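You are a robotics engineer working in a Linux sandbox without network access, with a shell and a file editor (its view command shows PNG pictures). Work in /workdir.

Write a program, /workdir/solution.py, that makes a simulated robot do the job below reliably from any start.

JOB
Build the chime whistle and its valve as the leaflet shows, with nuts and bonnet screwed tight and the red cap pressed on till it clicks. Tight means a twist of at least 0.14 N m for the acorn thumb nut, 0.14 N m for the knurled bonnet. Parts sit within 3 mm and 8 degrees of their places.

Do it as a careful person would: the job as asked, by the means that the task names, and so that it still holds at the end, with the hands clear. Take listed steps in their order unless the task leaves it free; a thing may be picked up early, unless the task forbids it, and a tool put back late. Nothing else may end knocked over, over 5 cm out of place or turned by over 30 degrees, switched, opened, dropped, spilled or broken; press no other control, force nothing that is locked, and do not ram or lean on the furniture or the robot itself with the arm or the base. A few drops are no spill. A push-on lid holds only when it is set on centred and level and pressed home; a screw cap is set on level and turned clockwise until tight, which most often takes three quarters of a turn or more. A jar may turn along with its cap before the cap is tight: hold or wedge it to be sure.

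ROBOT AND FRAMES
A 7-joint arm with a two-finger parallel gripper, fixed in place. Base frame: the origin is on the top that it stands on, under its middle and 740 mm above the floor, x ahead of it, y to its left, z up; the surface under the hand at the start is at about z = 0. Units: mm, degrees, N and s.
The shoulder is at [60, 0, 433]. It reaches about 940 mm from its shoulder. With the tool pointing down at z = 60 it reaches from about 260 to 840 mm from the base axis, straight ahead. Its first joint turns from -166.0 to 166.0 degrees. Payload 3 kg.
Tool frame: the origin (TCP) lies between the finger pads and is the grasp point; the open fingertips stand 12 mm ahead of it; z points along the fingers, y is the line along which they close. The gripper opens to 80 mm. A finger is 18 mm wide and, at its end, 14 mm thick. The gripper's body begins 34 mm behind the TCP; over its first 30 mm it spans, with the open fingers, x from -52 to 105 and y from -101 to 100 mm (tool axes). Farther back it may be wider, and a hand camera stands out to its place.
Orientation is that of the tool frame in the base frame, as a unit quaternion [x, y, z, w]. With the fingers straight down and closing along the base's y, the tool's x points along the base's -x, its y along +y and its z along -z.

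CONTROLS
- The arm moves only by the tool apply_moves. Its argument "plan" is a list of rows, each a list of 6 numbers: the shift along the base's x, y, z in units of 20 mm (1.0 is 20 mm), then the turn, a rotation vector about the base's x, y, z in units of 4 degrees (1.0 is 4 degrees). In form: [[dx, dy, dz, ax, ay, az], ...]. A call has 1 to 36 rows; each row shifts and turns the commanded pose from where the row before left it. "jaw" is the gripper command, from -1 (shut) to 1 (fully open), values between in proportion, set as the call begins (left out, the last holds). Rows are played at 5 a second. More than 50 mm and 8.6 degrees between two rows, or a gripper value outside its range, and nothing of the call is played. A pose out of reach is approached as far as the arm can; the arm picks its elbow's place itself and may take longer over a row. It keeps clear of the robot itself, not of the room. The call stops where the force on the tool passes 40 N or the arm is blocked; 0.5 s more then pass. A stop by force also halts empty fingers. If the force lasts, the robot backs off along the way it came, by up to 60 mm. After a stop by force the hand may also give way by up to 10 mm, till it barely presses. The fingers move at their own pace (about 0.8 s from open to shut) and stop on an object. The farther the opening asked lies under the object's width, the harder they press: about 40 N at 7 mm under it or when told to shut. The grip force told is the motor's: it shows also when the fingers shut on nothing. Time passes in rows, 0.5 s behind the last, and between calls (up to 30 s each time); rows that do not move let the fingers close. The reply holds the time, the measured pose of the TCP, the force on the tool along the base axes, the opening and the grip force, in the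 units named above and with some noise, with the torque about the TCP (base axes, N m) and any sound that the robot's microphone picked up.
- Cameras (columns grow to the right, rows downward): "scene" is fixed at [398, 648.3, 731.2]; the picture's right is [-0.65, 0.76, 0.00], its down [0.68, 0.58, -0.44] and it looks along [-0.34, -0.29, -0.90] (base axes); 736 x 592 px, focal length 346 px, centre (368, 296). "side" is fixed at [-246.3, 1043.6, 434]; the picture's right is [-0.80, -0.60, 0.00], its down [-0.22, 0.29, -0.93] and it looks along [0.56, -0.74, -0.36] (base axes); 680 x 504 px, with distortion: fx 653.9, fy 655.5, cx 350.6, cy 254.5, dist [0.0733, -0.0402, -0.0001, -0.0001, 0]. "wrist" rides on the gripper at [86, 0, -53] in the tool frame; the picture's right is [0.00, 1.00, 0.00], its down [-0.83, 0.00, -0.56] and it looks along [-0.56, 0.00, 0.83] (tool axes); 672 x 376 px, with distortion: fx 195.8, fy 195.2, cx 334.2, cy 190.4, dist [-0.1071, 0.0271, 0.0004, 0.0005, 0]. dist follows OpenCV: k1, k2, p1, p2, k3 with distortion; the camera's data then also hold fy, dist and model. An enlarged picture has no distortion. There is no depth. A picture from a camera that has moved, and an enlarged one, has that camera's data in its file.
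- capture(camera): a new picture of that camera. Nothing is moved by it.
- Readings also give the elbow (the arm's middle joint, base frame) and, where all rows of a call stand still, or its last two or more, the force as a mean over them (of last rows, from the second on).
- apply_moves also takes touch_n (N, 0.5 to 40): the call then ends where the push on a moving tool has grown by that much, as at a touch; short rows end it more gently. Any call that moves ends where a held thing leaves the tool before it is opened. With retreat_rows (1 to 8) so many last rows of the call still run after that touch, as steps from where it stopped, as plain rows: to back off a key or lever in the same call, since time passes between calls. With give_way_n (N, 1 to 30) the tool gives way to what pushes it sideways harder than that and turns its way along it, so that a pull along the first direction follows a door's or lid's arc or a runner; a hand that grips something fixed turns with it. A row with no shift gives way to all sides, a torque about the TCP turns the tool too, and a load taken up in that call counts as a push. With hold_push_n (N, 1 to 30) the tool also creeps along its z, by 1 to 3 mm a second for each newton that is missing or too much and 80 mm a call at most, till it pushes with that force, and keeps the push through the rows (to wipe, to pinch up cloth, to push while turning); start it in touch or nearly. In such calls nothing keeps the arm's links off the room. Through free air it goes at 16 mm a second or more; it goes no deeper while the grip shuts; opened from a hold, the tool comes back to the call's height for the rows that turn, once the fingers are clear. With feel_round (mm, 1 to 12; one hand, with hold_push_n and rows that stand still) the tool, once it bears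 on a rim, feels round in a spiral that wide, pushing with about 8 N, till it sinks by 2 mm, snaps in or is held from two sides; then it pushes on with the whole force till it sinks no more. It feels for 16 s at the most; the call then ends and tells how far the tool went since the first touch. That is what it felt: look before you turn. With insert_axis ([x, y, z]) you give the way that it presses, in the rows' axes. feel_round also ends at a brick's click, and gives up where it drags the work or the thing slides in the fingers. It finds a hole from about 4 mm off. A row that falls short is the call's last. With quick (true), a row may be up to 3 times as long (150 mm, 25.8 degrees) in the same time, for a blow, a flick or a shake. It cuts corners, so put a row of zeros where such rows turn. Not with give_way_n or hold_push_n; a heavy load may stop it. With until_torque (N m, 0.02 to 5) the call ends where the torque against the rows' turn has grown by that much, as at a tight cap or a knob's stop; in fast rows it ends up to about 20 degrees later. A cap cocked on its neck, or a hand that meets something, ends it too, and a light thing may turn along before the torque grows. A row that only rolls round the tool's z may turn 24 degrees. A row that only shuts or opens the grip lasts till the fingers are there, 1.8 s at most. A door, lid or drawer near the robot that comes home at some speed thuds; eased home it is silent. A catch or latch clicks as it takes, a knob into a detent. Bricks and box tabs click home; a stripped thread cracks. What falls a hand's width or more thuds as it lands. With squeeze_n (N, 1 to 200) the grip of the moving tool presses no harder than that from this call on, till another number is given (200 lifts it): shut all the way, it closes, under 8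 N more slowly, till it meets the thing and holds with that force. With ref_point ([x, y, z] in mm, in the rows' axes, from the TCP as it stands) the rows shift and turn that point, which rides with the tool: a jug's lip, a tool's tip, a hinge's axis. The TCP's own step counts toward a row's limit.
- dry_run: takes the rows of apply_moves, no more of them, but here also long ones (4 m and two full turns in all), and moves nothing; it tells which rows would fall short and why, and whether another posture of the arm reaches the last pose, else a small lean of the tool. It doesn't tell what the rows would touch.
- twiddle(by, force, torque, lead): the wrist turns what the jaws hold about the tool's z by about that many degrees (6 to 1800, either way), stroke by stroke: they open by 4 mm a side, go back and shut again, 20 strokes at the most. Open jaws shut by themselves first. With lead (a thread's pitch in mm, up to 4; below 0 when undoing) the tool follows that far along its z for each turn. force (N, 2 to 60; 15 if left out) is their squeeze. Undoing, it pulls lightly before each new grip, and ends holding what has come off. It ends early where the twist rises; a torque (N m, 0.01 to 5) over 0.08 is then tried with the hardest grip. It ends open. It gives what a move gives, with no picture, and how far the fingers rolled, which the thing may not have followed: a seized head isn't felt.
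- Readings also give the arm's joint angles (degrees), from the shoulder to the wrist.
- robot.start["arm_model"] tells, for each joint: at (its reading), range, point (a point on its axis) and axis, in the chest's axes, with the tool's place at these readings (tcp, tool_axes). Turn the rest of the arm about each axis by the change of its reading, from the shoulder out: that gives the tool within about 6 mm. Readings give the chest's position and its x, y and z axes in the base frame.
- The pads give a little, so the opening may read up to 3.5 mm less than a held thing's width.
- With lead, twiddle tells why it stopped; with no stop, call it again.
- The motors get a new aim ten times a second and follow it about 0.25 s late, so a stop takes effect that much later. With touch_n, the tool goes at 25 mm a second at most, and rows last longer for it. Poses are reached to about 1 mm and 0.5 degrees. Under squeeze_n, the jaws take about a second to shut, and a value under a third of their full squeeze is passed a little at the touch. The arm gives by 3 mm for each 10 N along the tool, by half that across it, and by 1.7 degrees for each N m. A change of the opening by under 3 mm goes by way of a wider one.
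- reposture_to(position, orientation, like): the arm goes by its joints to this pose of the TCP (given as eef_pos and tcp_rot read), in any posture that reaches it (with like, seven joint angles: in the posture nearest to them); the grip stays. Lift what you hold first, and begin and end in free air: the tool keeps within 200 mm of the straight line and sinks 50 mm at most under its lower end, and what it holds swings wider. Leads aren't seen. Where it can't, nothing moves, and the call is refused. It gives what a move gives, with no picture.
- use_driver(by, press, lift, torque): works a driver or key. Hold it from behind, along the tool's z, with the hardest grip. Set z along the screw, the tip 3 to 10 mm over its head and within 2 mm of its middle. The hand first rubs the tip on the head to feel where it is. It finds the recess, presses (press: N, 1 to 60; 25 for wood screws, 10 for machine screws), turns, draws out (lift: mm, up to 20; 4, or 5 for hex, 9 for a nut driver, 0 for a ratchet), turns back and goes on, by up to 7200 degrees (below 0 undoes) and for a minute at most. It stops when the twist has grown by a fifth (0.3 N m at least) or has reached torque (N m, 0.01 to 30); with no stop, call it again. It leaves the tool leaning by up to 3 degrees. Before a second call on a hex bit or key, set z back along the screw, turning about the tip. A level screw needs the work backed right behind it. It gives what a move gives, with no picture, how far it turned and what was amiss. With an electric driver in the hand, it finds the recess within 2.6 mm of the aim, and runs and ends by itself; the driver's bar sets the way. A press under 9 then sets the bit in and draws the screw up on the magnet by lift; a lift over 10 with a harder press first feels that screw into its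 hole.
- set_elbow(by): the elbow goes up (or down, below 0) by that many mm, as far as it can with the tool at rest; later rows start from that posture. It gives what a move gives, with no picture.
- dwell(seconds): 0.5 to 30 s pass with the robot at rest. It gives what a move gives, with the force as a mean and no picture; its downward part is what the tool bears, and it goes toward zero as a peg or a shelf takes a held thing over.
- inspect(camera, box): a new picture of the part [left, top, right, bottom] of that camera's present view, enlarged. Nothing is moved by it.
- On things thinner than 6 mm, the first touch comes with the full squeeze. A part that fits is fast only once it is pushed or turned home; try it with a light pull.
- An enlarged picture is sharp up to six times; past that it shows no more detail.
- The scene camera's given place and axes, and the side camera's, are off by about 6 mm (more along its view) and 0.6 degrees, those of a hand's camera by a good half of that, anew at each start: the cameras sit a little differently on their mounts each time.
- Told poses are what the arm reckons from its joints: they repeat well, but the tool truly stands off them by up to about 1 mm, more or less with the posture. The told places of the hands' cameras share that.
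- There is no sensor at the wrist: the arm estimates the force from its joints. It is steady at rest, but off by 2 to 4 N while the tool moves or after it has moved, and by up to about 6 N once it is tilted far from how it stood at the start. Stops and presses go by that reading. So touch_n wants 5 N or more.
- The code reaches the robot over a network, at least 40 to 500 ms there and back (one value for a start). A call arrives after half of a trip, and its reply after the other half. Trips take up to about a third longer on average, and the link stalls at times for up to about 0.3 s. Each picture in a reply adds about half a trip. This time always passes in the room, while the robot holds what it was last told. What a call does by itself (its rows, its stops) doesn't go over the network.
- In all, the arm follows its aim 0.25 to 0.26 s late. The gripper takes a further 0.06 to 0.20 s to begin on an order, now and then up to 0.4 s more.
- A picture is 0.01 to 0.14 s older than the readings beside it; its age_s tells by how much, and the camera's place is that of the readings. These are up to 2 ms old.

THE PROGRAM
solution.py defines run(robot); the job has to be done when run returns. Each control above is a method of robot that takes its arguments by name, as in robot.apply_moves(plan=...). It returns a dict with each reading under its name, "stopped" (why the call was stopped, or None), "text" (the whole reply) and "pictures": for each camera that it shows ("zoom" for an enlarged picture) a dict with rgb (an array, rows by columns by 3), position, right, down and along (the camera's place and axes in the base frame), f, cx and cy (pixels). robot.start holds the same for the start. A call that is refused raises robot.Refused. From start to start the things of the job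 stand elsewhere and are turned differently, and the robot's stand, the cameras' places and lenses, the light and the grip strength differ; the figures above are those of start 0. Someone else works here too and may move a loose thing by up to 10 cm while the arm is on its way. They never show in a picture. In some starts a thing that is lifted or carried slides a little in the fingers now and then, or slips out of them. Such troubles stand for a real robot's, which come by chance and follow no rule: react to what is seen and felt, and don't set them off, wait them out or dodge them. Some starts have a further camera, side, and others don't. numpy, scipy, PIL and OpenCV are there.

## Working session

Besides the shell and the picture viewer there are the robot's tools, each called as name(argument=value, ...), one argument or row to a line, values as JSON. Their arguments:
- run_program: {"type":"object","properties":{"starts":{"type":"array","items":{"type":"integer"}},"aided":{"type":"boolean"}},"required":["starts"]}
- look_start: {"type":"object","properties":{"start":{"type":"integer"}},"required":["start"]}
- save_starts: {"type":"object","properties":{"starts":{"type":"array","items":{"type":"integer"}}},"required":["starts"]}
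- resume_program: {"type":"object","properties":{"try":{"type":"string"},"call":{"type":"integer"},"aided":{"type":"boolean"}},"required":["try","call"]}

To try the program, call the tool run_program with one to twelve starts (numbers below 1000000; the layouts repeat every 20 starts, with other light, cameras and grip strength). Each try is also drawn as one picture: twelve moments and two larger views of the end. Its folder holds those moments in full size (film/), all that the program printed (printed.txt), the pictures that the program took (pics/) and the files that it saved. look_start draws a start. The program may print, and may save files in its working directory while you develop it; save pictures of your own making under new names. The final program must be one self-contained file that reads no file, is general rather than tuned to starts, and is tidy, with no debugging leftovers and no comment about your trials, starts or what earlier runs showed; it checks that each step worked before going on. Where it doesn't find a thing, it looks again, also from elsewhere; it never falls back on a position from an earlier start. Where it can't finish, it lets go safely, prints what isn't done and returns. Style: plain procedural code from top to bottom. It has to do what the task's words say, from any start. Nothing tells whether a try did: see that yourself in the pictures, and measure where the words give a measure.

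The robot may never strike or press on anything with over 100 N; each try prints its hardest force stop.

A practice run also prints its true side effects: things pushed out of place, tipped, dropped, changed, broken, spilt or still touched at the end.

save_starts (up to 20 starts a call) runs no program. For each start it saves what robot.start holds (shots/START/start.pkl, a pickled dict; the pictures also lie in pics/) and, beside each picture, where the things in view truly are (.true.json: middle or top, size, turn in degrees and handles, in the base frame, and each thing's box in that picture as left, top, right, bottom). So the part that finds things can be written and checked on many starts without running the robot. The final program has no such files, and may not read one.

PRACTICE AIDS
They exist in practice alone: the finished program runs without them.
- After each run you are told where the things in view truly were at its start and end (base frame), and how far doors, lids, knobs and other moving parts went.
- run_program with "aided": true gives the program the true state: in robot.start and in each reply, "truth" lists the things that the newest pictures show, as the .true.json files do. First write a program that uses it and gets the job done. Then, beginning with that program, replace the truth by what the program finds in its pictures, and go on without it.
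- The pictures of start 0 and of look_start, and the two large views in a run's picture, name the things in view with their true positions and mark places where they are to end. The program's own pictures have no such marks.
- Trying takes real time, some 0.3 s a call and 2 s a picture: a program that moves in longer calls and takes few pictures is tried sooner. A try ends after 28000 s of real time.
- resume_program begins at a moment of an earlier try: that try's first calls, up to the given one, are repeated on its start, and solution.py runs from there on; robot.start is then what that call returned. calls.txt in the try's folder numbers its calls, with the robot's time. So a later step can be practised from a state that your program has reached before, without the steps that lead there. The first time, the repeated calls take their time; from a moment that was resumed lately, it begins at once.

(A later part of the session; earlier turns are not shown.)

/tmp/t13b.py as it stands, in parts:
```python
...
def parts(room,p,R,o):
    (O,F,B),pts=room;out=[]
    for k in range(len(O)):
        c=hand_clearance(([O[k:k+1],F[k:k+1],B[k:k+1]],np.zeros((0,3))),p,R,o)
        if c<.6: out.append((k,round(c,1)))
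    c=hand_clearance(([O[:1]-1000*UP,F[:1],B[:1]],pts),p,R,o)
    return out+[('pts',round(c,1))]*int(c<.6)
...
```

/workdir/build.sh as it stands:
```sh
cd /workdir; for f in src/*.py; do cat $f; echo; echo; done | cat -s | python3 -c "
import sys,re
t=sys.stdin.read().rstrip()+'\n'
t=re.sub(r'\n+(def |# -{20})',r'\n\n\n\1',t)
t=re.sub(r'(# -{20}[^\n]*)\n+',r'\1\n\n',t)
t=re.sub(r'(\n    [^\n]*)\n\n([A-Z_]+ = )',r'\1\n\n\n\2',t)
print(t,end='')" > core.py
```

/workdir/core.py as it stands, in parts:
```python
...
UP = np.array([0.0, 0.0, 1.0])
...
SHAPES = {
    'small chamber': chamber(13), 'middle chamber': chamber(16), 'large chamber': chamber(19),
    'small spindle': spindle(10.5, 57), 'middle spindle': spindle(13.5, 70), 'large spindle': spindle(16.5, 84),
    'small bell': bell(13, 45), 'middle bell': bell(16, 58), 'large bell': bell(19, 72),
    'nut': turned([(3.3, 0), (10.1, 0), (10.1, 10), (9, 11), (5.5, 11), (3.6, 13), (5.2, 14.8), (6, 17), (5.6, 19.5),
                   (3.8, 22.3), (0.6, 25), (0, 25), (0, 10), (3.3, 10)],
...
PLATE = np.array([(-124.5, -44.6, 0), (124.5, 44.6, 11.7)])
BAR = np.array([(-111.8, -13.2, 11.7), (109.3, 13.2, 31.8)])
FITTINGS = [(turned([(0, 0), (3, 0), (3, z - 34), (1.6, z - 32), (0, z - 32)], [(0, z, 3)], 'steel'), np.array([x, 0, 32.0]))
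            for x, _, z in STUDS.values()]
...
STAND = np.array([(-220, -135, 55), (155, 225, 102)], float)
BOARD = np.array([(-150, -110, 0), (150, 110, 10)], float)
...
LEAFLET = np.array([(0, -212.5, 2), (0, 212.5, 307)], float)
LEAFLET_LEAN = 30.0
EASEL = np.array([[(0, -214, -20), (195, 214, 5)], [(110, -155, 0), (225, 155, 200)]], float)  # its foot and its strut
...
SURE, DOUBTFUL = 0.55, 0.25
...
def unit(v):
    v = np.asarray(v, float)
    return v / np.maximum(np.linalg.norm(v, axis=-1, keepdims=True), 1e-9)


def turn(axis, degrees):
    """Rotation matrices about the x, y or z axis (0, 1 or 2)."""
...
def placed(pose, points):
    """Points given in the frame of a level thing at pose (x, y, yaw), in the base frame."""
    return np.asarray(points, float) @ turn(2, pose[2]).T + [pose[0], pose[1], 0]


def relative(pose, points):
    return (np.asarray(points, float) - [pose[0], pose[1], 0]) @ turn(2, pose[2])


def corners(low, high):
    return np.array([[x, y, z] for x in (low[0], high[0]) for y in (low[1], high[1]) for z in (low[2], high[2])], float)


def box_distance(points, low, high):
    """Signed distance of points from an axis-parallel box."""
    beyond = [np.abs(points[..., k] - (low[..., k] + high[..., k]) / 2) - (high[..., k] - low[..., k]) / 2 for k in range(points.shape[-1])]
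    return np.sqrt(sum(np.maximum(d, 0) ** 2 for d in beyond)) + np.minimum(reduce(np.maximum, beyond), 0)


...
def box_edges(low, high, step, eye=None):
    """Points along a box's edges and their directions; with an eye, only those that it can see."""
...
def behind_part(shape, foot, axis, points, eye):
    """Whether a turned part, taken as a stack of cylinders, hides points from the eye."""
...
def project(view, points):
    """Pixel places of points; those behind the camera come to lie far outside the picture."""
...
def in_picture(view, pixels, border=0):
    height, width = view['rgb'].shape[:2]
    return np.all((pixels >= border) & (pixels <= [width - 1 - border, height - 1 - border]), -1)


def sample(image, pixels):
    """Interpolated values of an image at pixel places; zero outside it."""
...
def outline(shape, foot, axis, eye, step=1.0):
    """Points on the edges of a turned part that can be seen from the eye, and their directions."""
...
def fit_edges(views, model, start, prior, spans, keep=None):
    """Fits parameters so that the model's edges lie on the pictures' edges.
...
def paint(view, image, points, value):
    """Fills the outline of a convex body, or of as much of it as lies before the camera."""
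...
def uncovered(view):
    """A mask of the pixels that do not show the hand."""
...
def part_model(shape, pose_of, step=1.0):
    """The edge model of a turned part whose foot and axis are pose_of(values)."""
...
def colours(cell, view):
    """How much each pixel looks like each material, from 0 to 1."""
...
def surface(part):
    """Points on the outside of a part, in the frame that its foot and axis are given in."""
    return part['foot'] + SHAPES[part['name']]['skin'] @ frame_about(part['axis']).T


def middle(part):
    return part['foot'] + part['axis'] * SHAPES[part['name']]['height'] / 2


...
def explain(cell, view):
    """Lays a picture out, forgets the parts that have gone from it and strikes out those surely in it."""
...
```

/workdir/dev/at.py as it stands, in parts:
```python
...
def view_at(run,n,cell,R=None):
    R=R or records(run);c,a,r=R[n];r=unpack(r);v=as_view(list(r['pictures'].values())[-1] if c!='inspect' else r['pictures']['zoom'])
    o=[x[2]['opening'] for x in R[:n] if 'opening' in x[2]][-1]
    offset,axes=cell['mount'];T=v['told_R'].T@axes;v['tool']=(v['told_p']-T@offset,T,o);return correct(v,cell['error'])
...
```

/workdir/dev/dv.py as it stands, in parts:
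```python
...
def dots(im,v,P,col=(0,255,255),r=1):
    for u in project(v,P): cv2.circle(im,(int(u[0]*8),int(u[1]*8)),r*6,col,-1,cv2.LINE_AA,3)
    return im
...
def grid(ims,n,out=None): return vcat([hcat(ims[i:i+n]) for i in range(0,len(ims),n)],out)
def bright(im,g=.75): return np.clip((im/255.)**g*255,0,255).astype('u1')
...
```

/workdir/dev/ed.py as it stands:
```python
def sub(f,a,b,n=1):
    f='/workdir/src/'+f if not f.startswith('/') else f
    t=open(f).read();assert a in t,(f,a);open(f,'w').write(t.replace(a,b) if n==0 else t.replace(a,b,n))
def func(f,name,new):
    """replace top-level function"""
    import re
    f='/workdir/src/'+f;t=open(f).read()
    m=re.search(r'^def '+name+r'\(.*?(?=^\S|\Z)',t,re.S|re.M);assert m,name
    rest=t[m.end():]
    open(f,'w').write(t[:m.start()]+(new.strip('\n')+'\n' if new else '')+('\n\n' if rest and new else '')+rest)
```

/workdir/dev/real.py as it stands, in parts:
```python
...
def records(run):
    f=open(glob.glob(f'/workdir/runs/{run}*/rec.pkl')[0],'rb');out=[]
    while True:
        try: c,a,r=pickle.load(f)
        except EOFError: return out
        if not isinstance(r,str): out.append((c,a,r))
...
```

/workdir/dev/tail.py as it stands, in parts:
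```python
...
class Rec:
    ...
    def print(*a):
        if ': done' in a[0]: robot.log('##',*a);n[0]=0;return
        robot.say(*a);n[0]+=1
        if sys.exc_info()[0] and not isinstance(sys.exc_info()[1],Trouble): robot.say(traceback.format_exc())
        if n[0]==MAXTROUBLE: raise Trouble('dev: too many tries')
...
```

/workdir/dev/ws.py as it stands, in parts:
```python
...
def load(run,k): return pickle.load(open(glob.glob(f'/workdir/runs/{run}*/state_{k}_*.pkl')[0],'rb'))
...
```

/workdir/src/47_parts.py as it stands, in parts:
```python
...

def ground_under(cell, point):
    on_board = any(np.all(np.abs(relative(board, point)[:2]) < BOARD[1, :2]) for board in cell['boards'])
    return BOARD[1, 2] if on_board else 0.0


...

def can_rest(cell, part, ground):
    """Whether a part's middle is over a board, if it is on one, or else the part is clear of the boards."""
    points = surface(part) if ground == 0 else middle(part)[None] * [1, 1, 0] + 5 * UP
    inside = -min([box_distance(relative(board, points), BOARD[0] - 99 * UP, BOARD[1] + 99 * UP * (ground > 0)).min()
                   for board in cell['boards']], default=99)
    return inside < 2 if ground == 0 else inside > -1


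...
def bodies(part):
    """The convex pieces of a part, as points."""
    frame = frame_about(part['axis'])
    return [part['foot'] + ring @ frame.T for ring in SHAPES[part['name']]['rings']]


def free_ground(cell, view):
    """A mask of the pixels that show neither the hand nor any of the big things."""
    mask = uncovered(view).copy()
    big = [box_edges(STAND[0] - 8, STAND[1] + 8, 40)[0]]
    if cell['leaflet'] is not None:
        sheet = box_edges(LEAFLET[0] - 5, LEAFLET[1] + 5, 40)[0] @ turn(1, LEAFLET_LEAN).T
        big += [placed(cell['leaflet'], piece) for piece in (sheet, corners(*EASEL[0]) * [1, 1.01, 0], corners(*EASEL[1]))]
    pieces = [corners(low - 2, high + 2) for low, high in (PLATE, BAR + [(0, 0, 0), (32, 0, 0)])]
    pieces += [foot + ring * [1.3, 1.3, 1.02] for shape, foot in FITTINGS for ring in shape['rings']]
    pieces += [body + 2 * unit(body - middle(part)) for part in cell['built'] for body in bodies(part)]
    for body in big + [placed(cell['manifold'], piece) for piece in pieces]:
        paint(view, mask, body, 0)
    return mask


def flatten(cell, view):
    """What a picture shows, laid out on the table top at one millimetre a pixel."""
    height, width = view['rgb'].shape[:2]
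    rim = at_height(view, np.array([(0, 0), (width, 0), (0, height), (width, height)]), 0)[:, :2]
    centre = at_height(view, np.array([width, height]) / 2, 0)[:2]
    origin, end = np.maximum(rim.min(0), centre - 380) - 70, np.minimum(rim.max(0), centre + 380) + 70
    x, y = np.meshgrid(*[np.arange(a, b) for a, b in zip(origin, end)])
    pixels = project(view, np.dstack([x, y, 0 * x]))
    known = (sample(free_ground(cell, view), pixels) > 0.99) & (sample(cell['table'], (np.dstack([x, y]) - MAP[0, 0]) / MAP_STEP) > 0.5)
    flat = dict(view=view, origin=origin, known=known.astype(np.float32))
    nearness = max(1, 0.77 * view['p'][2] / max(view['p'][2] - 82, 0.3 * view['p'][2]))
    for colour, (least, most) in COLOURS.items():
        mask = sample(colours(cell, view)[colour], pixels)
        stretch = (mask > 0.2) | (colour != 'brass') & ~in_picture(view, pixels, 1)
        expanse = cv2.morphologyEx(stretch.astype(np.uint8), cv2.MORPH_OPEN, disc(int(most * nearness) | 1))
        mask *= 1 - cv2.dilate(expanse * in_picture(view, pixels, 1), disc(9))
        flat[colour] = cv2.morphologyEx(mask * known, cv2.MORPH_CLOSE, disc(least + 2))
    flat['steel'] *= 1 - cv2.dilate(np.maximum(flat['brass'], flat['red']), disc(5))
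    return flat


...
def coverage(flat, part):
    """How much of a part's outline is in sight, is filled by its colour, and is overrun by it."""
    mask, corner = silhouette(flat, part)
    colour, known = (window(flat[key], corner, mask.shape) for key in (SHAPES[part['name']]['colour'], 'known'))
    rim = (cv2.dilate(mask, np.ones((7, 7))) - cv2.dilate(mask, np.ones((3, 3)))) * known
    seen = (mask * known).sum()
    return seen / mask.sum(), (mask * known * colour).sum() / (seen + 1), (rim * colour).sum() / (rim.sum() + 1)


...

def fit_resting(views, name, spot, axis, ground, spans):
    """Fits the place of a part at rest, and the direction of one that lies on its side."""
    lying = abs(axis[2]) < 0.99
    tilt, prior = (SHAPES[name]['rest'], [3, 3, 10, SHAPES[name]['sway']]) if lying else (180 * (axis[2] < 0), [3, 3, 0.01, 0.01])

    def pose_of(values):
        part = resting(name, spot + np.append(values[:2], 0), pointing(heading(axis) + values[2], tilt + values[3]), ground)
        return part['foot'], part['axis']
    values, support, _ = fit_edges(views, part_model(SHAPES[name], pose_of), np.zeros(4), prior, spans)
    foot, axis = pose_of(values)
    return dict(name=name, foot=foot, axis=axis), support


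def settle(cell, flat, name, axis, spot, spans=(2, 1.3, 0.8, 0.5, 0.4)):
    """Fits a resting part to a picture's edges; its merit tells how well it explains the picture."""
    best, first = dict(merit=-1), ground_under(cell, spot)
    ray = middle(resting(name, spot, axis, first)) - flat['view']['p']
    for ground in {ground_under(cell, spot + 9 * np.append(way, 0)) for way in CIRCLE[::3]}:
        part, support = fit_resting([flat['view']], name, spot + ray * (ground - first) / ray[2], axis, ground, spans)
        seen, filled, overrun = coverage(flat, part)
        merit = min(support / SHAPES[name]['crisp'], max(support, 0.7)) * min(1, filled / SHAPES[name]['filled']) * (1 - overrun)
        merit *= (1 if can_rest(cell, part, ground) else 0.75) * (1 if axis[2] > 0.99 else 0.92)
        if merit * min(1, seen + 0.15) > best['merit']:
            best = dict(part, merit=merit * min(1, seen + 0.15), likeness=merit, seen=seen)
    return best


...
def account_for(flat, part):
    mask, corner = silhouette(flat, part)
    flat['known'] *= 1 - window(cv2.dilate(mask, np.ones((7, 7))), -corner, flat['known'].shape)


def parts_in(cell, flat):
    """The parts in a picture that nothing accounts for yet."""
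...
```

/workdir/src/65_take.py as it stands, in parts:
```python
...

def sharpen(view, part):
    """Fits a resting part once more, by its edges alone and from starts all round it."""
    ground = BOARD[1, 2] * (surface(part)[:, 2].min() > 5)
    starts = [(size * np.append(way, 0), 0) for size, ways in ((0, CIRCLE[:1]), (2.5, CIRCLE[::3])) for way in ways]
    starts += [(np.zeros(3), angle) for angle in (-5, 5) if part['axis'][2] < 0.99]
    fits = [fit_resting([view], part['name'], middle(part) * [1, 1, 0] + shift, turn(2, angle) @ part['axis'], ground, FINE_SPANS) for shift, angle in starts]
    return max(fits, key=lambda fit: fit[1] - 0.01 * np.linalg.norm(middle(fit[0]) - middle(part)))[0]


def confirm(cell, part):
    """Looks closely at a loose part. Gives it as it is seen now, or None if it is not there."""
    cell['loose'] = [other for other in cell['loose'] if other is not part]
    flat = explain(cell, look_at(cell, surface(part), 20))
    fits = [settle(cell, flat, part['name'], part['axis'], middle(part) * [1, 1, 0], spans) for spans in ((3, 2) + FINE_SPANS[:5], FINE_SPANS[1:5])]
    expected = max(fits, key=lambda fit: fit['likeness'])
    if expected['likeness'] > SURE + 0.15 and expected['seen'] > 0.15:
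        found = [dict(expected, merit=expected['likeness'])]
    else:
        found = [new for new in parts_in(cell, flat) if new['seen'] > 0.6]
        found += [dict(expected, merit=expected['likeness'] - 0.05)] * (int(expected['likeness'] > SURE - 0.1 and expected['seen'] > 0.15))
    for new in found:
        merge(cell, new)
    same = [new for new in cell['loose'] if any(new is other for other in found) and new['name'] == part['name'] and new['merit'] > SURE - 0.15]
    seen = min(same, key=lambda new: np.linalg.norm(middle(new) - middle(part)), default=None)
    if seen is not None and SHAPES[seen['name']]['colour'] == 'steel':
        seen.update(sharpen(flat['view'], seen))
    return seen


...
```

View /workdir/runs/026_start206/film.png

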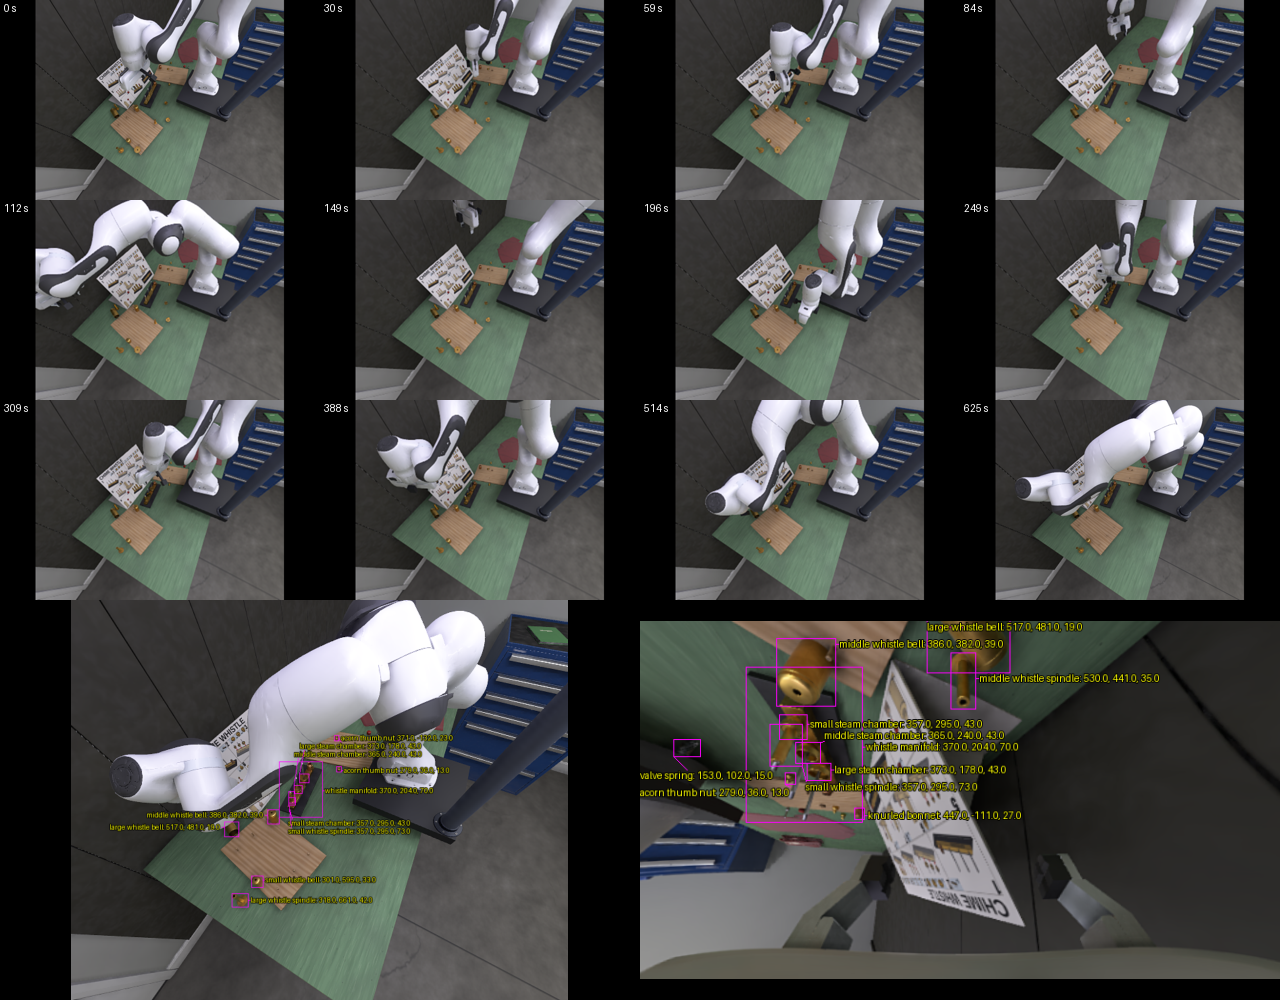

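```bash
cd /workdir; ls runs/026_start206 runs/026_start203/film; cat dev/tv.sh; cat > /tmp/q.py <<'E'
from at import *
run='026_start206'
for f in sorted(glob.glob(f'runs/{run}/state_*')):
    print(f)
c=pickle.load(open(sorted(glob.glob(f'runs/{run}/state_0_*'))[0],'rb'))
for p in c['loose']: print(p['name'],middle(p).round(),p['axis'].round(2),round(p['merit'],2))
print(c['boards'],c['leaflet'],c['wall'],len(c['looks']))
E
dev/py /tmp/q.py
```

```text
runs/026_start203/film:
00_0s.png
01_52s.png
02_94s.png
03_152s.png
04_213s.png
05_332s.png
06_459s.png
07_668s.png
08_785s.png
09_968s.png
10_1134s.png
11_1337s.png

runs/026_start206:
calls.txt
film
film.png
pics
printed.txt
rec.pkl
solution.py
state_0_77.pkl
state_1_100.pkl
state_2_122.pkl
state_3_146.pkl
state_4_168.pkl
trace.txt
# tv.sh run from to
awk -v a=$2 -v b=$3 '$1+0>=a&&$1+0<=b{f=1} $1+0>b{f=0} f' /workdir/runs/$1/trace.txt | grep -v "inspect\|capture" | sed 's/apply_m plan=//; s/squeeze_n/sq/; s/until_torque/ut/;s/  */ /g; s/tim=[0-9.]* //; s/wri=[^]]*] //; s/; the commanded pose.*//; s/, / /g' | cut -c1-${W:-200}
runs/026_start206/state_0_77.pkl
runs/026_start206/state_1_100.pkl
runs/026_start206/state_2_122.pkl
runs/026_start206/state_3_146.pkl
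runs/026_start206/state_4_168.pkl
plunger [688. 557.   6.] [ 0.52 -0.84 -0.12] 0.36
large spindle [317. 660.  42.] [-0.  0.  1.] 0.75
large chamber [225. 612.  21.] [ 0. -0.  1.] 0.87
small bell [301. 595.  33.] [-0. -0.  1.] 0.73
nut [531. 439.  13.] [-0.  0.  1.] 0.48
middle bell [385. 381.  39.] [-0. -0.  1.] 0.73
small spindle [214. 410.  39.] [-0.  0.  1.] 0.8
bonnet [ 447. -112.   27.] [0. 0. 1.] 0.89
nut [279.  36.  13.] [ 0. -0.  1.] 0.68
nut [ 371. -133.   23.] [ 0. -0.  1.] 0.76
nut [ 387. -239.   13.] [0. 0. 1.] 0.71
cap [ 245. -253.    8.] [-0. -0.  1.] 0.73
middle chamber [146. 348.  11.] [0. 0. 1.] 0.87
small chamber [218. 229.  11.] [0. 0. 1.] 0.79
large bell [517. 482.  19.] [ 0.91 -0.4   0.01] 0.6
plunger [686. 594.   6.] [-0.47  0.87 -0.12] 0.34
plunger [689. 621.   6.] [-0.27  0.95 -0.12] 0.35
plunger [688. 524.   6.] [-0.48  0.87 -0.12] 0.31
plunger [689. 491.   6.] [-0.28  0.95 -0.12] 0.38
[array([320.04, -91.52,  11.78]), array([319.48, 488.72, 167.93])] [456.1  199.01   0.  ] [690.   80.   -1.6] 10
```

```bash
cd /workdir && cat > dev/seen.py <<'E'
"""seen.py run x y [from to]: all pictures that show a spot"""
from at import *
run=sys.argv[1];spot=np.array([float(sys.argv[2]),float(sys.argv[3]),20]);a,b=(int(sys.argv[4]),int(sys.argv[5])) if len(sys.argv)>4 else (0,10**6)
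R=records(run);c=pickle.load(open(sorted(glob.glob(f'runs/{run}*/state_0_*'))[0],'rb'));ims=[]
for n,(k,_,r) in enumerate(R):
    if k=='inspect' and a<=n<=b:
        v=view_at(run,n,c,R);px=project(v,spot)
        if in_picture(v,px,10):
            im=bright(v['rgb']);cv2.circle(im,tuple(int(x) for x in px),4,(255,0,255),1)
            ims.append(txt(cv2.resize(im,None,fx=.6,fy=.6,interpolation=cv2.INTER_AREA),(n,)))
print(len(ims));grid(ims[:20],4,'/tmp/a.png')
E
dev/py dev/seen.py 026_start206 530 441
```

```text
42
```

View /tmp/a.png

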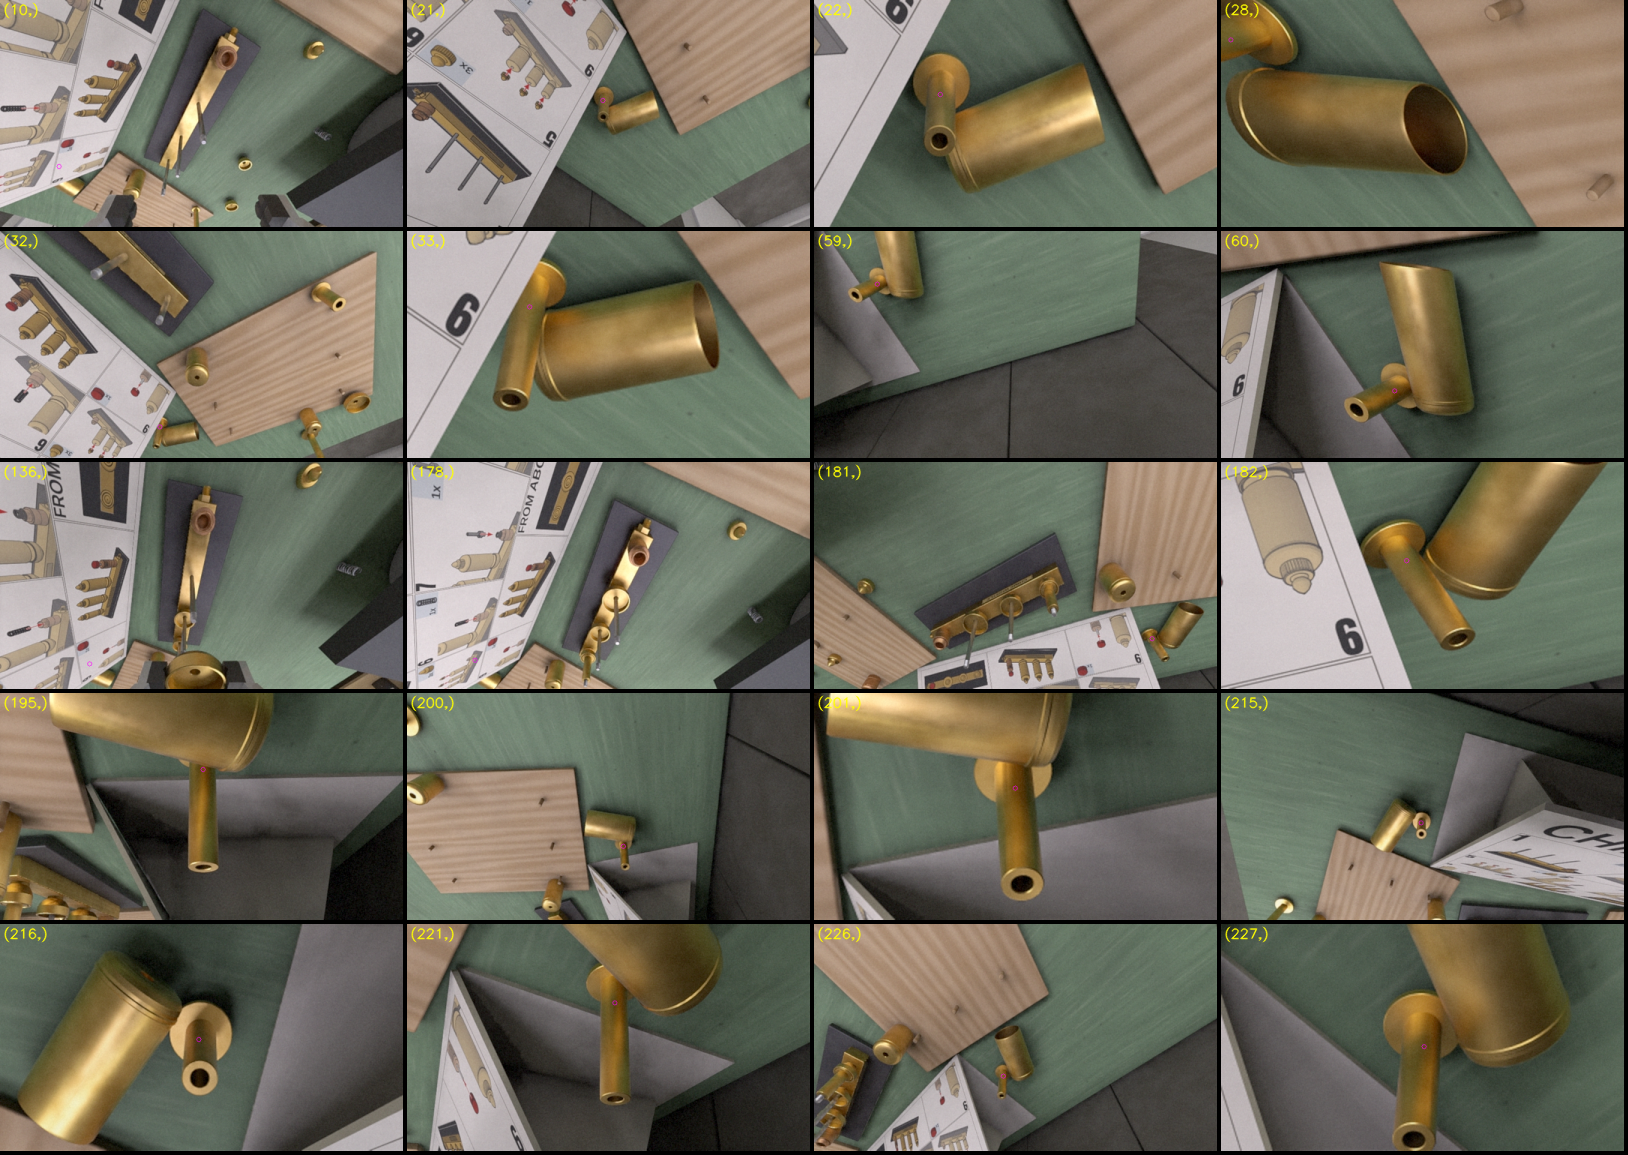

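```bash
cd /workdir && cat src/45_furniture.py; sed -n 1,60p src/42_room.py
```

```text
# ---------------------------------------------------------------- finding the big things

def disc(size):
    return cv2.getStructuringElement(cv2.MORPH_ELLIPSE, (size, size))


def from_above(cell, views, colour, z):
    """A map of one material at height z, put together from several pictures."""
    points = np.dstack([MAP, np.full(MAP.shape[:2], float(z))])
    total, weights = 0.4e-4, 1e-4
    for view in views:
        pixels = project(view, points)
        weight = (sample(uncovered(view), pixels) > 0.99) * (600 / np.linalg.norm(points - view['p'], axis=2)) ** 6
        total, weights = total + weight * sample(colours(cell, view)[colour], pixels), weights + weight
    return (total / weights).astype(np.float32)


def best_place(patches, yaws, allowed):
    """The pose (x, y, yaw) at which rectangular patches, each with its own map, add up to most."""
    count = int(max(np.hypot(*np.abs(box).max(0)) for _, box in patches) / MAP_STEP) + 1
    offsets = MAP_STEP * np.dstack(np.meshgrid(*[np.arange(-count, count + 1)] * 2))
    crop = tuple(slice(max(0, index.min() - count), index.max() + count) for index in np.nonzero(allowed))
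    best = (-np.inf, None)
    for yaw in yaws:
        local, kernels = offsets @ turn(2, yaw)[:2, :2], {}
        for layer, (low, high) in patches:
            inside = np.all((local > low) & (local < high), 2).astype(np.float32)
            kernels[id(layer)] = layer, kernels.get(id(layer), (0, 0))[1] + inside / (inside.sum() * len(patches))
        score = allowed[crop] * sum(cv2.filter2D(layer[crop], -1, kernel, borderType=cv2.BORDER_CONSTANT) for layer, kernel in kernels.values())
        if score.max() > best[0]:
            best = score.max(), np.append(MAP[crop].reshape(-1, 2)[score.argmax()], yaw)
    return best


def strips(half_x, half_y, inner, outer):
    """Four strips along the sides of a rectangle, from inner to outer mm outside it."""
    return [np.array(box) * side for side in (1, -1) for box in (
        [(half_x + inner, -half_y), (half_x + outer, half_y)][::side], [(-half_x, half_y + inner), (half_x, half_y + outer)][::side])]


def near(place, reach):
    return np.linalg.norm(MAP - place[:2], axis=2) < reach


def fit_leaflet(views, pose, spans):
    points, tangents = (column @ turn(1, LEAFLET_LEAN).T for column in box_edges(*LEAFLET, 8))

    def model(view, values):
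        return placed(values, points), tangents @ turn(2, values[2]).T, lambda other: project(view, placed(other, points))
    return fit_edges(views, model, pose, [10, 10, 3], spans)[0]


def paper_contrast(cell, views, pose):
    """How much more paper there is just inside the leaflet's border than just outside it."""
    border = box_edges(*LEAFLET, 8)[0]
    outward = np.isclose(border, LEAFLET[1]) * 1.0 - np.isclose(border, LEAFLET[0])
    inside, outside = (placed(pose, (border + step * outward) @ turn(1, LEAFLET_LEAN).T) for step in (-5, 7))
    total = 0
    for view in views:
        pixels = project(view, np.array([inside, outside]))
        paper = sample(colours(cell, view)['paper'], pixels)
        total += np.dot(paper[0] - paper[1], sample(uncovered(view), pixels).min(0))
    return total


def fit_board(views, pose, prior, spans):
    """Fits a board to its upper edges and, in enlarged pictures, to its lower ones too."""
    def model(view, values):
        points, tangents = box_edges(*BOARD, 5, relative(values, view['p']))
        use = points[:, 2] > (-1 if view['dist'] is None else 9)
        return placed(values, points[use]), tangents[use] @ turn(2, values[2]).T, lambda other: project(view, placed(other, points[use]))
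    values, support, _ = fit_edges(views, model, pose, prior, spans)
    return values if support > 0.5 else pose


def find_manifold(cell, views, allowed, least):
    """The manifold's place, with its two ends not yet told apart; None if it is not in the pictures."""
    ground = from_above(cell, views, 'table', 0) + from_above(cell, views, 'wood', 10)
    plate, bar = from_above(cell, views, 'grey', PLATE[1, 2]), from_above(cell, views, 'brass', BAR[1, 2])
    patches = [(plate, box) for box in strips(*PLATE[1, :2], -20, -3)[1::2]] + [(bar, np.array([(-85, -11), (85, 11)]))] * 2
    score, pose = best_place(patches + [(ground, box) for box in strips(*PLATE[1, :2], 6, 22)], np.arange(0, 180, 5), allowed)
    return pose if score > least else None


def find_furniture(cell, views):
    """Finds the leaflet on its easel, the wall behind it and the two boards."""
    table, wood, paper = (from_above(cell, views, *layer) for layer in (('table', 0), ('wood', BOARD[1, 2]), ('paper', 0)))
    ground, half = table + wood, LEAFLET[1, 1]
    patches = [(paper, np.array([(2, y), (22, y + half / 2)])) for y in np.arange(-2, 2) * half / 2]
    patches += [(ground, np.array([(-22, -half), (-3, half)]))] * 3
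    patches += [(ground, np.array([(-5, y), (10, y + 25)])) for y in (-half - 35, half + 10)]
    away = heading(cell['manifold'] - SHOULDER)
    facing = [best_place(patches, [yaw], near(placed([*cell['manifold'][:2], yaw], [230, 0, 0]), 210)) for yaw in away + np.arange(-90, 91, 3)]
    score, pose = max(facing, key=lambda found: found[0])
    if score > 0.6:
        fits = [fit_leaflet(views, pose + turn(2, pose[2])[:, 1] * shift, [14, 10, 7, 5, 3, 2]) for shift in range(-60, 61, 20)]
        pose = cell['leaflet'] = max(fits, key=lambda fit: paper_contrast(cell, views, fit))
    patches = [(table, np.array([(-25, -520), (0, 520)])), (1 - ground, np.array([(0, -520), (25, 520)]))]
    behind = placed(pose, [WALL, 0, 0])
    cell['wall'] = best_place(patches, pose[2] + np.arange(-12, 13), near(behind, 130))[1]
    top = cv2.morphologyEx((ground > 0.3).astype(np.uint8), cv2.MORPH_CLOSE, disc(25)) & near(cell['manifold'], 900)
    level = np.dstack([MAP, np.zeros(MAP.shape[:2])])
    sheet = relative(pose, level)
    top &= (relative(cell['wall'], level)[..., 0] < 0) & ((sheet[..., 0] < 10) | (np.abs(sheet[..., 1]) > half))
    cell['table'], cell['boards'] = (top & (box_distance(MAP, *STAND[:, :2]) > -40)).astype(np.float32), []
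    allowed = near(cell['manifold'], 600)
    for _ in range(2):
        patches = [(wood, box) for box in strips(*BOARD[1, :2], -30, -2)] + [(table, box) for box in strips(*BOARD[1, :2], 2, 16)]
        score, pose = best_place(patches, np.arange(0, 180, 4), allowed)
        if score > 0.55:
            cell['boards'].append(pose)
            allowed &= ~near(pose, 220)
def surface(part):
    """Points on the outside of a part, in the frame that its foot and axis are given in."""
    return part['foot'] + SHAPES[part['name']]['skin'] @ frame_about(part['axis']).T


def middle(part):
    return part['foot'] + part['axis'] * SHAPES[part['name']]['height'] / 2


def room_of(cell, without=None, pegs=True):
    """What the robot must keep off: big things as blocks, small things as points."""
    blocks = [(np.zeros(3), np.eye(3), np.array([(-3000, -3000, -500), (3000, 3000, 0.3)])), (np.zeros(3), np.eye(3), STAND)]
    points = [np.zeros((0, 3))] + [surface(part) for part in cell['loose'] if part is not without]
    if cell['wall'] is not None:
        blocks.append((placed(cell['wall'], np.zeros(3)), turn(2, cell['wall'][2]), np.array([(-12, -3000, 0), (3000, 3000, 3000)])))
    if cell['leaflet'] is not None:
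        origin, R = placed(cell['leaflet'], np.zeros(3)), turn(2, cell['leaflet'][2])
        blocks.append((origin, R @ turn(1, LEAFLET_LEAN), LEAFLET + [(-6, -5, 0), (18, 5, 8)]))
        blocks += [(origin, R, box) for box in EASEL]
    for board in cell['boards']:
        blocks.append((placed(board, np.zeros(3)), turn(2, board[2]), BOARD))
        points += [placed(board, [(x + dx, y + dy, z) for x, y in PEGS for dx, dy in 4 * CIRCLE[::5] for z in (16, 23, 30)])] * pegs
    if cell['manifold'] is not None:
        pose = cell['manifold']
        blocks += [(placed(pose, np.zeros(3)), turn(2, pose[2]), box) for box in (PLATE, BAR + [(0, 0, 0), (17, 0, 0)])]
        points += [placed(pose, foot + shape['skin']) for shape, foot in FITTINGS]
        points += [placed(pose, surface(part)) for part in cell['built']]
    return [np.array(column, float) for column in zip(*blocks)], np.vstack(points)


def block_distance(room, points):
    origins, frames, boxes = room[0]
    return box_distance((points - origins[:, None]) @ frames, boxes[:, :1], boxes[:, 1:]).min(0)


@lru_cache(maxsize=None)
def hand_model(opening):
    """The hand's boxes, with a margin on all but the fingers, and points along their edges."""
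    boxes = hand_boxes(opening)
    boxes[6:] += [[-1.5], [1.5]]
    points = [box_edges(low, high, step=6 if k < 6 else 22)[0] for k, (low, high) in enumerate(boxes)]
    return boxes, np.vstack(points + [corners(low, high) for low, high in boxes])


def hand_clearance(room, p, R, opening):
    """How far the hand stays from the room and from the robot's own column, up to 25 mm."""
    boxes, skin = hand_model(int(np.ceil(opening)))
    skin = p + skin @ R.T
    origins, frames, blocks = room[0]
    close = box_distance(((p - 120 * R[:, 2] - origins)[:, None] @ frames)[:, 0], blocks[:, 0], blocks[:, 1]) < 185
    gaps = [block_distance([(origins[close], frames[close], blocks[close])], skin).min()] if close.any() else []
    gaps.append(np.maximum(np.hypot(skin[:, 0] - SHOULDER[0], skin[:, 1]) - 85, skin[:, 2] - 520).min())
    near = room[1] @ R - p @ R
    near = near[(near[:, 2] < 35) & (near[:, 0] > -80) & (near[:, 0] < 135) & (np.abs(near[:, 1]) < 125)]
    return min(*gaps, box_distance(near, boxes[:, :1], boxes[:, 1:]).min(initial=25))


def arm_clearance(room, postures):
    """How far the arm above the hand stays from the room, for rows of joint readings."""
    origins, frames = forward(postures)
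```

```bash
cd /workdir && dev/py dev/seen.py 026_start206 688 560 0 80
```

```text
5
```

View /tmp/a.png

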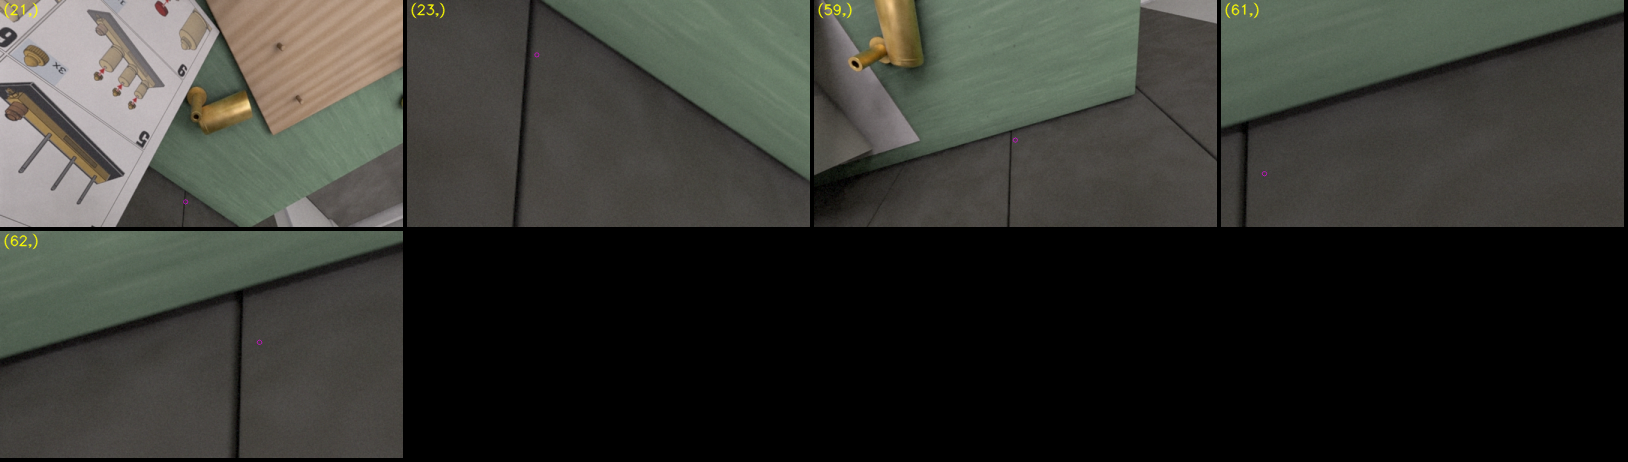

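```bash
cd /workdir && cat > /tmp/e.py <<'E'
from ed import *
func('47_parts.py','ground_under','''
def platforms(cell):
    """The flat things that a part can rest on, apart from the table: the pose and the box of each."""
    return [(board, BOARD) for board in cell['boards']] + [(cell['manifold'], PLATE)]


def ground_under(cell, point):
    return max([box[1, 2] for pose, box in platforms(cell) if np.all(np.abs(relative(pose, point)[:2]) < box[1, :2])], default=0.0)
''')
func('47_parts.py','can_rest','''
def can_rest(cell, part, ground):
    """Whether a part's middle is over a platform, if it is on one, or else the part is clear of them all."""
    points = surface(part) if ground == 0 else middle(part)[None] * [1, 1, 0] + 5 * UP
    inside = -min(box_distance(relative(pose, points), box[0] - 99 * UP, box[1] + 99 * UP * (ground > 0)).min() for pose, box in platforms(cell))
    return inside < 2 if ground == 0 else inside > -1
''')
func('47_parts.py','free_ground','''
def free_ground(cell, view):
    """A mask of the pixels that show neither the hand nor any of the big things. Brass or red that shows
    against a plain side of one of these is taken to stand before it."""
    plain = [box_edges(STAND[0] - 8, STAND[1] + 8, 40)[0], placed(cell['manifold'], corners(PLATE[0] - 2, PLATE[1] + 2))]
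    pieces = [corners(BAR[0] - 3, BAR[1] + (34, 3, 2))] + [foot + ring * [1.3, 1.3, 1.02] for shape, foot in FITTINGS for ring in shape['rings']]
    pieces += [body + 2 * unit(body - middle(part)) for part in cell['built'] for body in bodies(part)]
    coloured = [placed(cell['manifold'], piece) for piece in pieces]
    if cell['leaflet'] is not None:
        sheet = placed(cell['leaflet'], box_edges(LEAFLET[0] - 5, LEAFLET[1] + 5, 40)[0] @ turn(1, LEAFLET_LEAN).T)
        plain += [sheet] + [placed(cell['leaflet'], piece) for piece in (corners(*EASEL[0]) * [1, 1.01, 0], corners(*EASEL[1]))]
        coloured += [sheet] * int((relative(cell['leaflet'], view['p']) @ turn(1, LEAFLET_LEAN))[0] < 10)
    mask = np.ones_like(uncovered(view))
    for body in plain:
        paint(view, mask, body, 0)
    mask = np.maximum(mask, colours(cell, view)['brass'] + colours(cell, view)['red'] > 0.5) * uncovered(view)
    for body in coloured:
        paint(view, mask, body, 0)
    return mask
''')
sub('47_parts.py',"known=known.astype(np.float32))","known=known.astype(np.float32), parts=[])")
sub('47_parts.py',"""    seen = (mask * known).sum()
    return seen / mask.sum(), (mask * known * colour).sum() / (seen + 1), (rim""","""    seen, filled = (mask * known).sum(), (mask * known * colour).sum() + 10 * SHAPES[part['name']]['filled']
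    return seen / mask.sum(), filled / (seen + 10), (rim""")
sub('47_parts.py','''def fit_resting(views, name, spot, axis, ground, spans):
    """Fits the place of a part at rest, and the direction of one that lies on its side."""
''','''def past(parts):
    """A test of which points can be seen past some parts."""
    return lambda view, points: ~np.any([behind_part(SHAPES[part['name']], part['foot'], part['axis'], points, view['p']) for part in parts], 0)


def fit_resting(flat, name, spot, axis, ground, spans):
    """Fits the place of a part at rest, and the direction of one that lies on its side."""
    keep = past([other for other in flat['parts'] if 12 < np.linalg.norm((middle(other) - spot)[:2]) < 100])
''')
sub('47_parts.py',"fit_edges(views, part_model(SHAPES[name], pose_of), np.zeros(4), prior, spans)","fit_edges([flat['view']], part_model(SHAPES[name], pose_of), np.zeros(4), prior, spans, keep)")
sub('47_parts.py',"fit_resting([flat['view']], name,","fit_resting(flat, name,")
sub('47_parts.py',"-corner, flat['known'].shape)\n","-corner, flat['known'].shape)\n    flat['parts'].append(part)\n")
sub('65_take.py',"def sharpen(view, part):","def sharpen(flat, part):")
sub('65_take.py',"    ground = BOARD[1, 2] * (surface(part)[:, 2].min() > 5)\n","    ground = surface(part)[:, 2].min()\n")
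sub('65_take.py',"fit_resting([view], part['name']","fit_resting(flat, part['name']")
sub('65_take.py',"sharpen(flat['view'], seen)","sharpen(flat, seen)")
sub('65_take.py',"    if expected['likeness'] > SURE + 0.15 and expected['seen'] > 0.15:","    if expected['likeness'] > SURE + 0.15:")
sub('45_furniture.py',"(relative(cell['wall'], level)[..., 0] < 0)","(relative(cell['wall'], level)[..., 0] < -15)")
sub('47_parts.py',"        stretch = (mask > 0.2) |","        stretch = (sample(colours(cell, view)['grey' if colour == 'steel' else colour], pixels) > 0.2) |")
E
dev/py /tmp/e.py; sh build.sh; grep -n "fit_resting\|\['table'\]" src/*.py | cut -c1-150
cat > dev/rs.py <<'E'
"""rs.py run n...: what parts_in finds (from scratch) in these pictures"""
from at import *
run=sys.argv[1];R=records(run);ims=[]
S=sorted((int(f[:-4].split('_')[-1]),f) for f in glob.glob(f'runs/{run}*/state_*'))
for n in map(int,sys.argv[2:]):
    c=pickle.load(open(([S[0]]+[s for s in S if s[0]<=n])[-1][1],'rb'));c['loose']=[]
    v=view_at(run,n,c,R);t0=time.time();flat=explain(c,v);found=parts_in(c,flat);im=bright(v['rgb'])
    im[free_ground(c,v)<.5]//=2
    for p in found: dots(im,v,outline(SHAPES[p['name']],p['foot'],p['axis'],v['p'])[0][::2],(255,0,255))
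    print(n,round(time.time()-t0,1),[(p['name'],*middle(p).round().astype(int).tolist(),'L'*int(p['axis'][2]<.9),round(float(p['merit']),2),round(float(p['seen']),2)) for p in found])
    ims.append(txt(cv2.resize(im,None,fx=.7,fy=.7,interpolation=cv2.INTER_AREA),(n,)))
grid(ims,3,'/tmp/a.png')
E
dev/py dev/rs.py 026_start206 22 33 60 182 195 201 216 221 227 23 61 181
```

```text
src/45_furniture.py:105:    cell['table'], cell['boards'] = (top & (box_distance(MAP, *STAND[:, :2]) > -40)).astype(np.float32), []
src/47_parts.py:66:    known = (sample(free_ground(cell, view), pixels) > 0.99) & (sample(cell['table'], (np.dstack([x, y]) - MAP[0, 0]) / MAP_STEP) >
src/47_parts.py:118:def fit_resting(flat, name, spot, axis, ground, spans):
src/47_parts.py:137:        part, support = fit_resting(flat, name, spot + ray * (ground - first) / ray[2], axis, ground, spans)
src/55_survey.py:63:    return (0.02 + cv2.morphologyEx(tint, cv2.MORPH_TOPHAT, disc(13)) * cv2.erode(cell['table'], disc(7))) * beside
src/55_survey.py:152:    table = cell['table'] * near(SHOULDER, 900) * ~near(SHOULDER, 110)
src/60_plan.py:199:    spots = MAP[::5, ::5][cv2.erode(cell['table'], disc(49))[::5, ::5] > 0]
src/65_take.py:25:    fits = [fit_resting(flat, part['name'], middle(part) * [1, 1, 0] + shift, turn(2, angle) @ part['axis'], ground, FINE_SPANS) for
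22 2.0 [('large bell', 515, 479, 19, 'L', 0.28, 1.0), ('middle spindle', 529, 441, 35, '', 0.43, 0.39)]
33 2.4 [('large bell', 514, 478, 19, 'L', 0.35, 0.98), ('nut', 581, 479, 8, 'L', 0.28, 0.59)]
60 1.4 [('large bell', 517, 482, 19, 'L', 0.6, 1.0), ('nut', 527, 436, 8, 'L', 0.37, 0.85)]
182 2.4 [('large bell', 529, 473, 19, 'L', 0.26, 0.96), ('nut', 532, 444, 13, '', 0.33, 0.54), ('nut', 598, 471, 8, 'L', 0.26, 0.33)]
195 3.9 [('large bell', 517, 481, 19, 'L', 0.51, 0.65)]
201 1.2 [('large bell', 514, 475, 19, 'L', 0.27, 0.65)]
216 1.4 [('large bell', 517, 480, 19, 'L', 0.32, 1.0), ('middle spindle', 529, 440, 35, '', 0.81, 0.78)]
221 1.7 [('middle bell', 532, 461, 16, 'L', 0.34, 0.94)]
227 1.9 [('middle bell', 534, 459, 16, 'L', 0.29, 0.98)]
23 1.1 [('plunger', 680, 594, 6, 'L', 0.3, 0.89), ('plunger', 688, 625, 6, 'L', 0.36, 0.86)]
61 1.6 [('plunger', 686, 594, 6, 'L', 0.34, 0.92), ('plunger', 689, 621, 6, 'L', 0.35, 0.96), ('plunger', 693, 557, 6, 'L', 0.32, 0.56)]
181 5.0 [('large bell', 517, 479, 20, 'L', 0.4, 1.0), ('middle spindle', 530, 440, 35, '', 0.46, 0.66), ('middle bell', 387, 381, 39, '', 0.47, 0.99), ('bonnet', 448, -114, 27, '', 0.68, 0.73), ('nut', 369, -131, 18, 'L', 0.53, 1.0), ('nut', 279, 35, 13, '', 0.6, 1.0)]
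```

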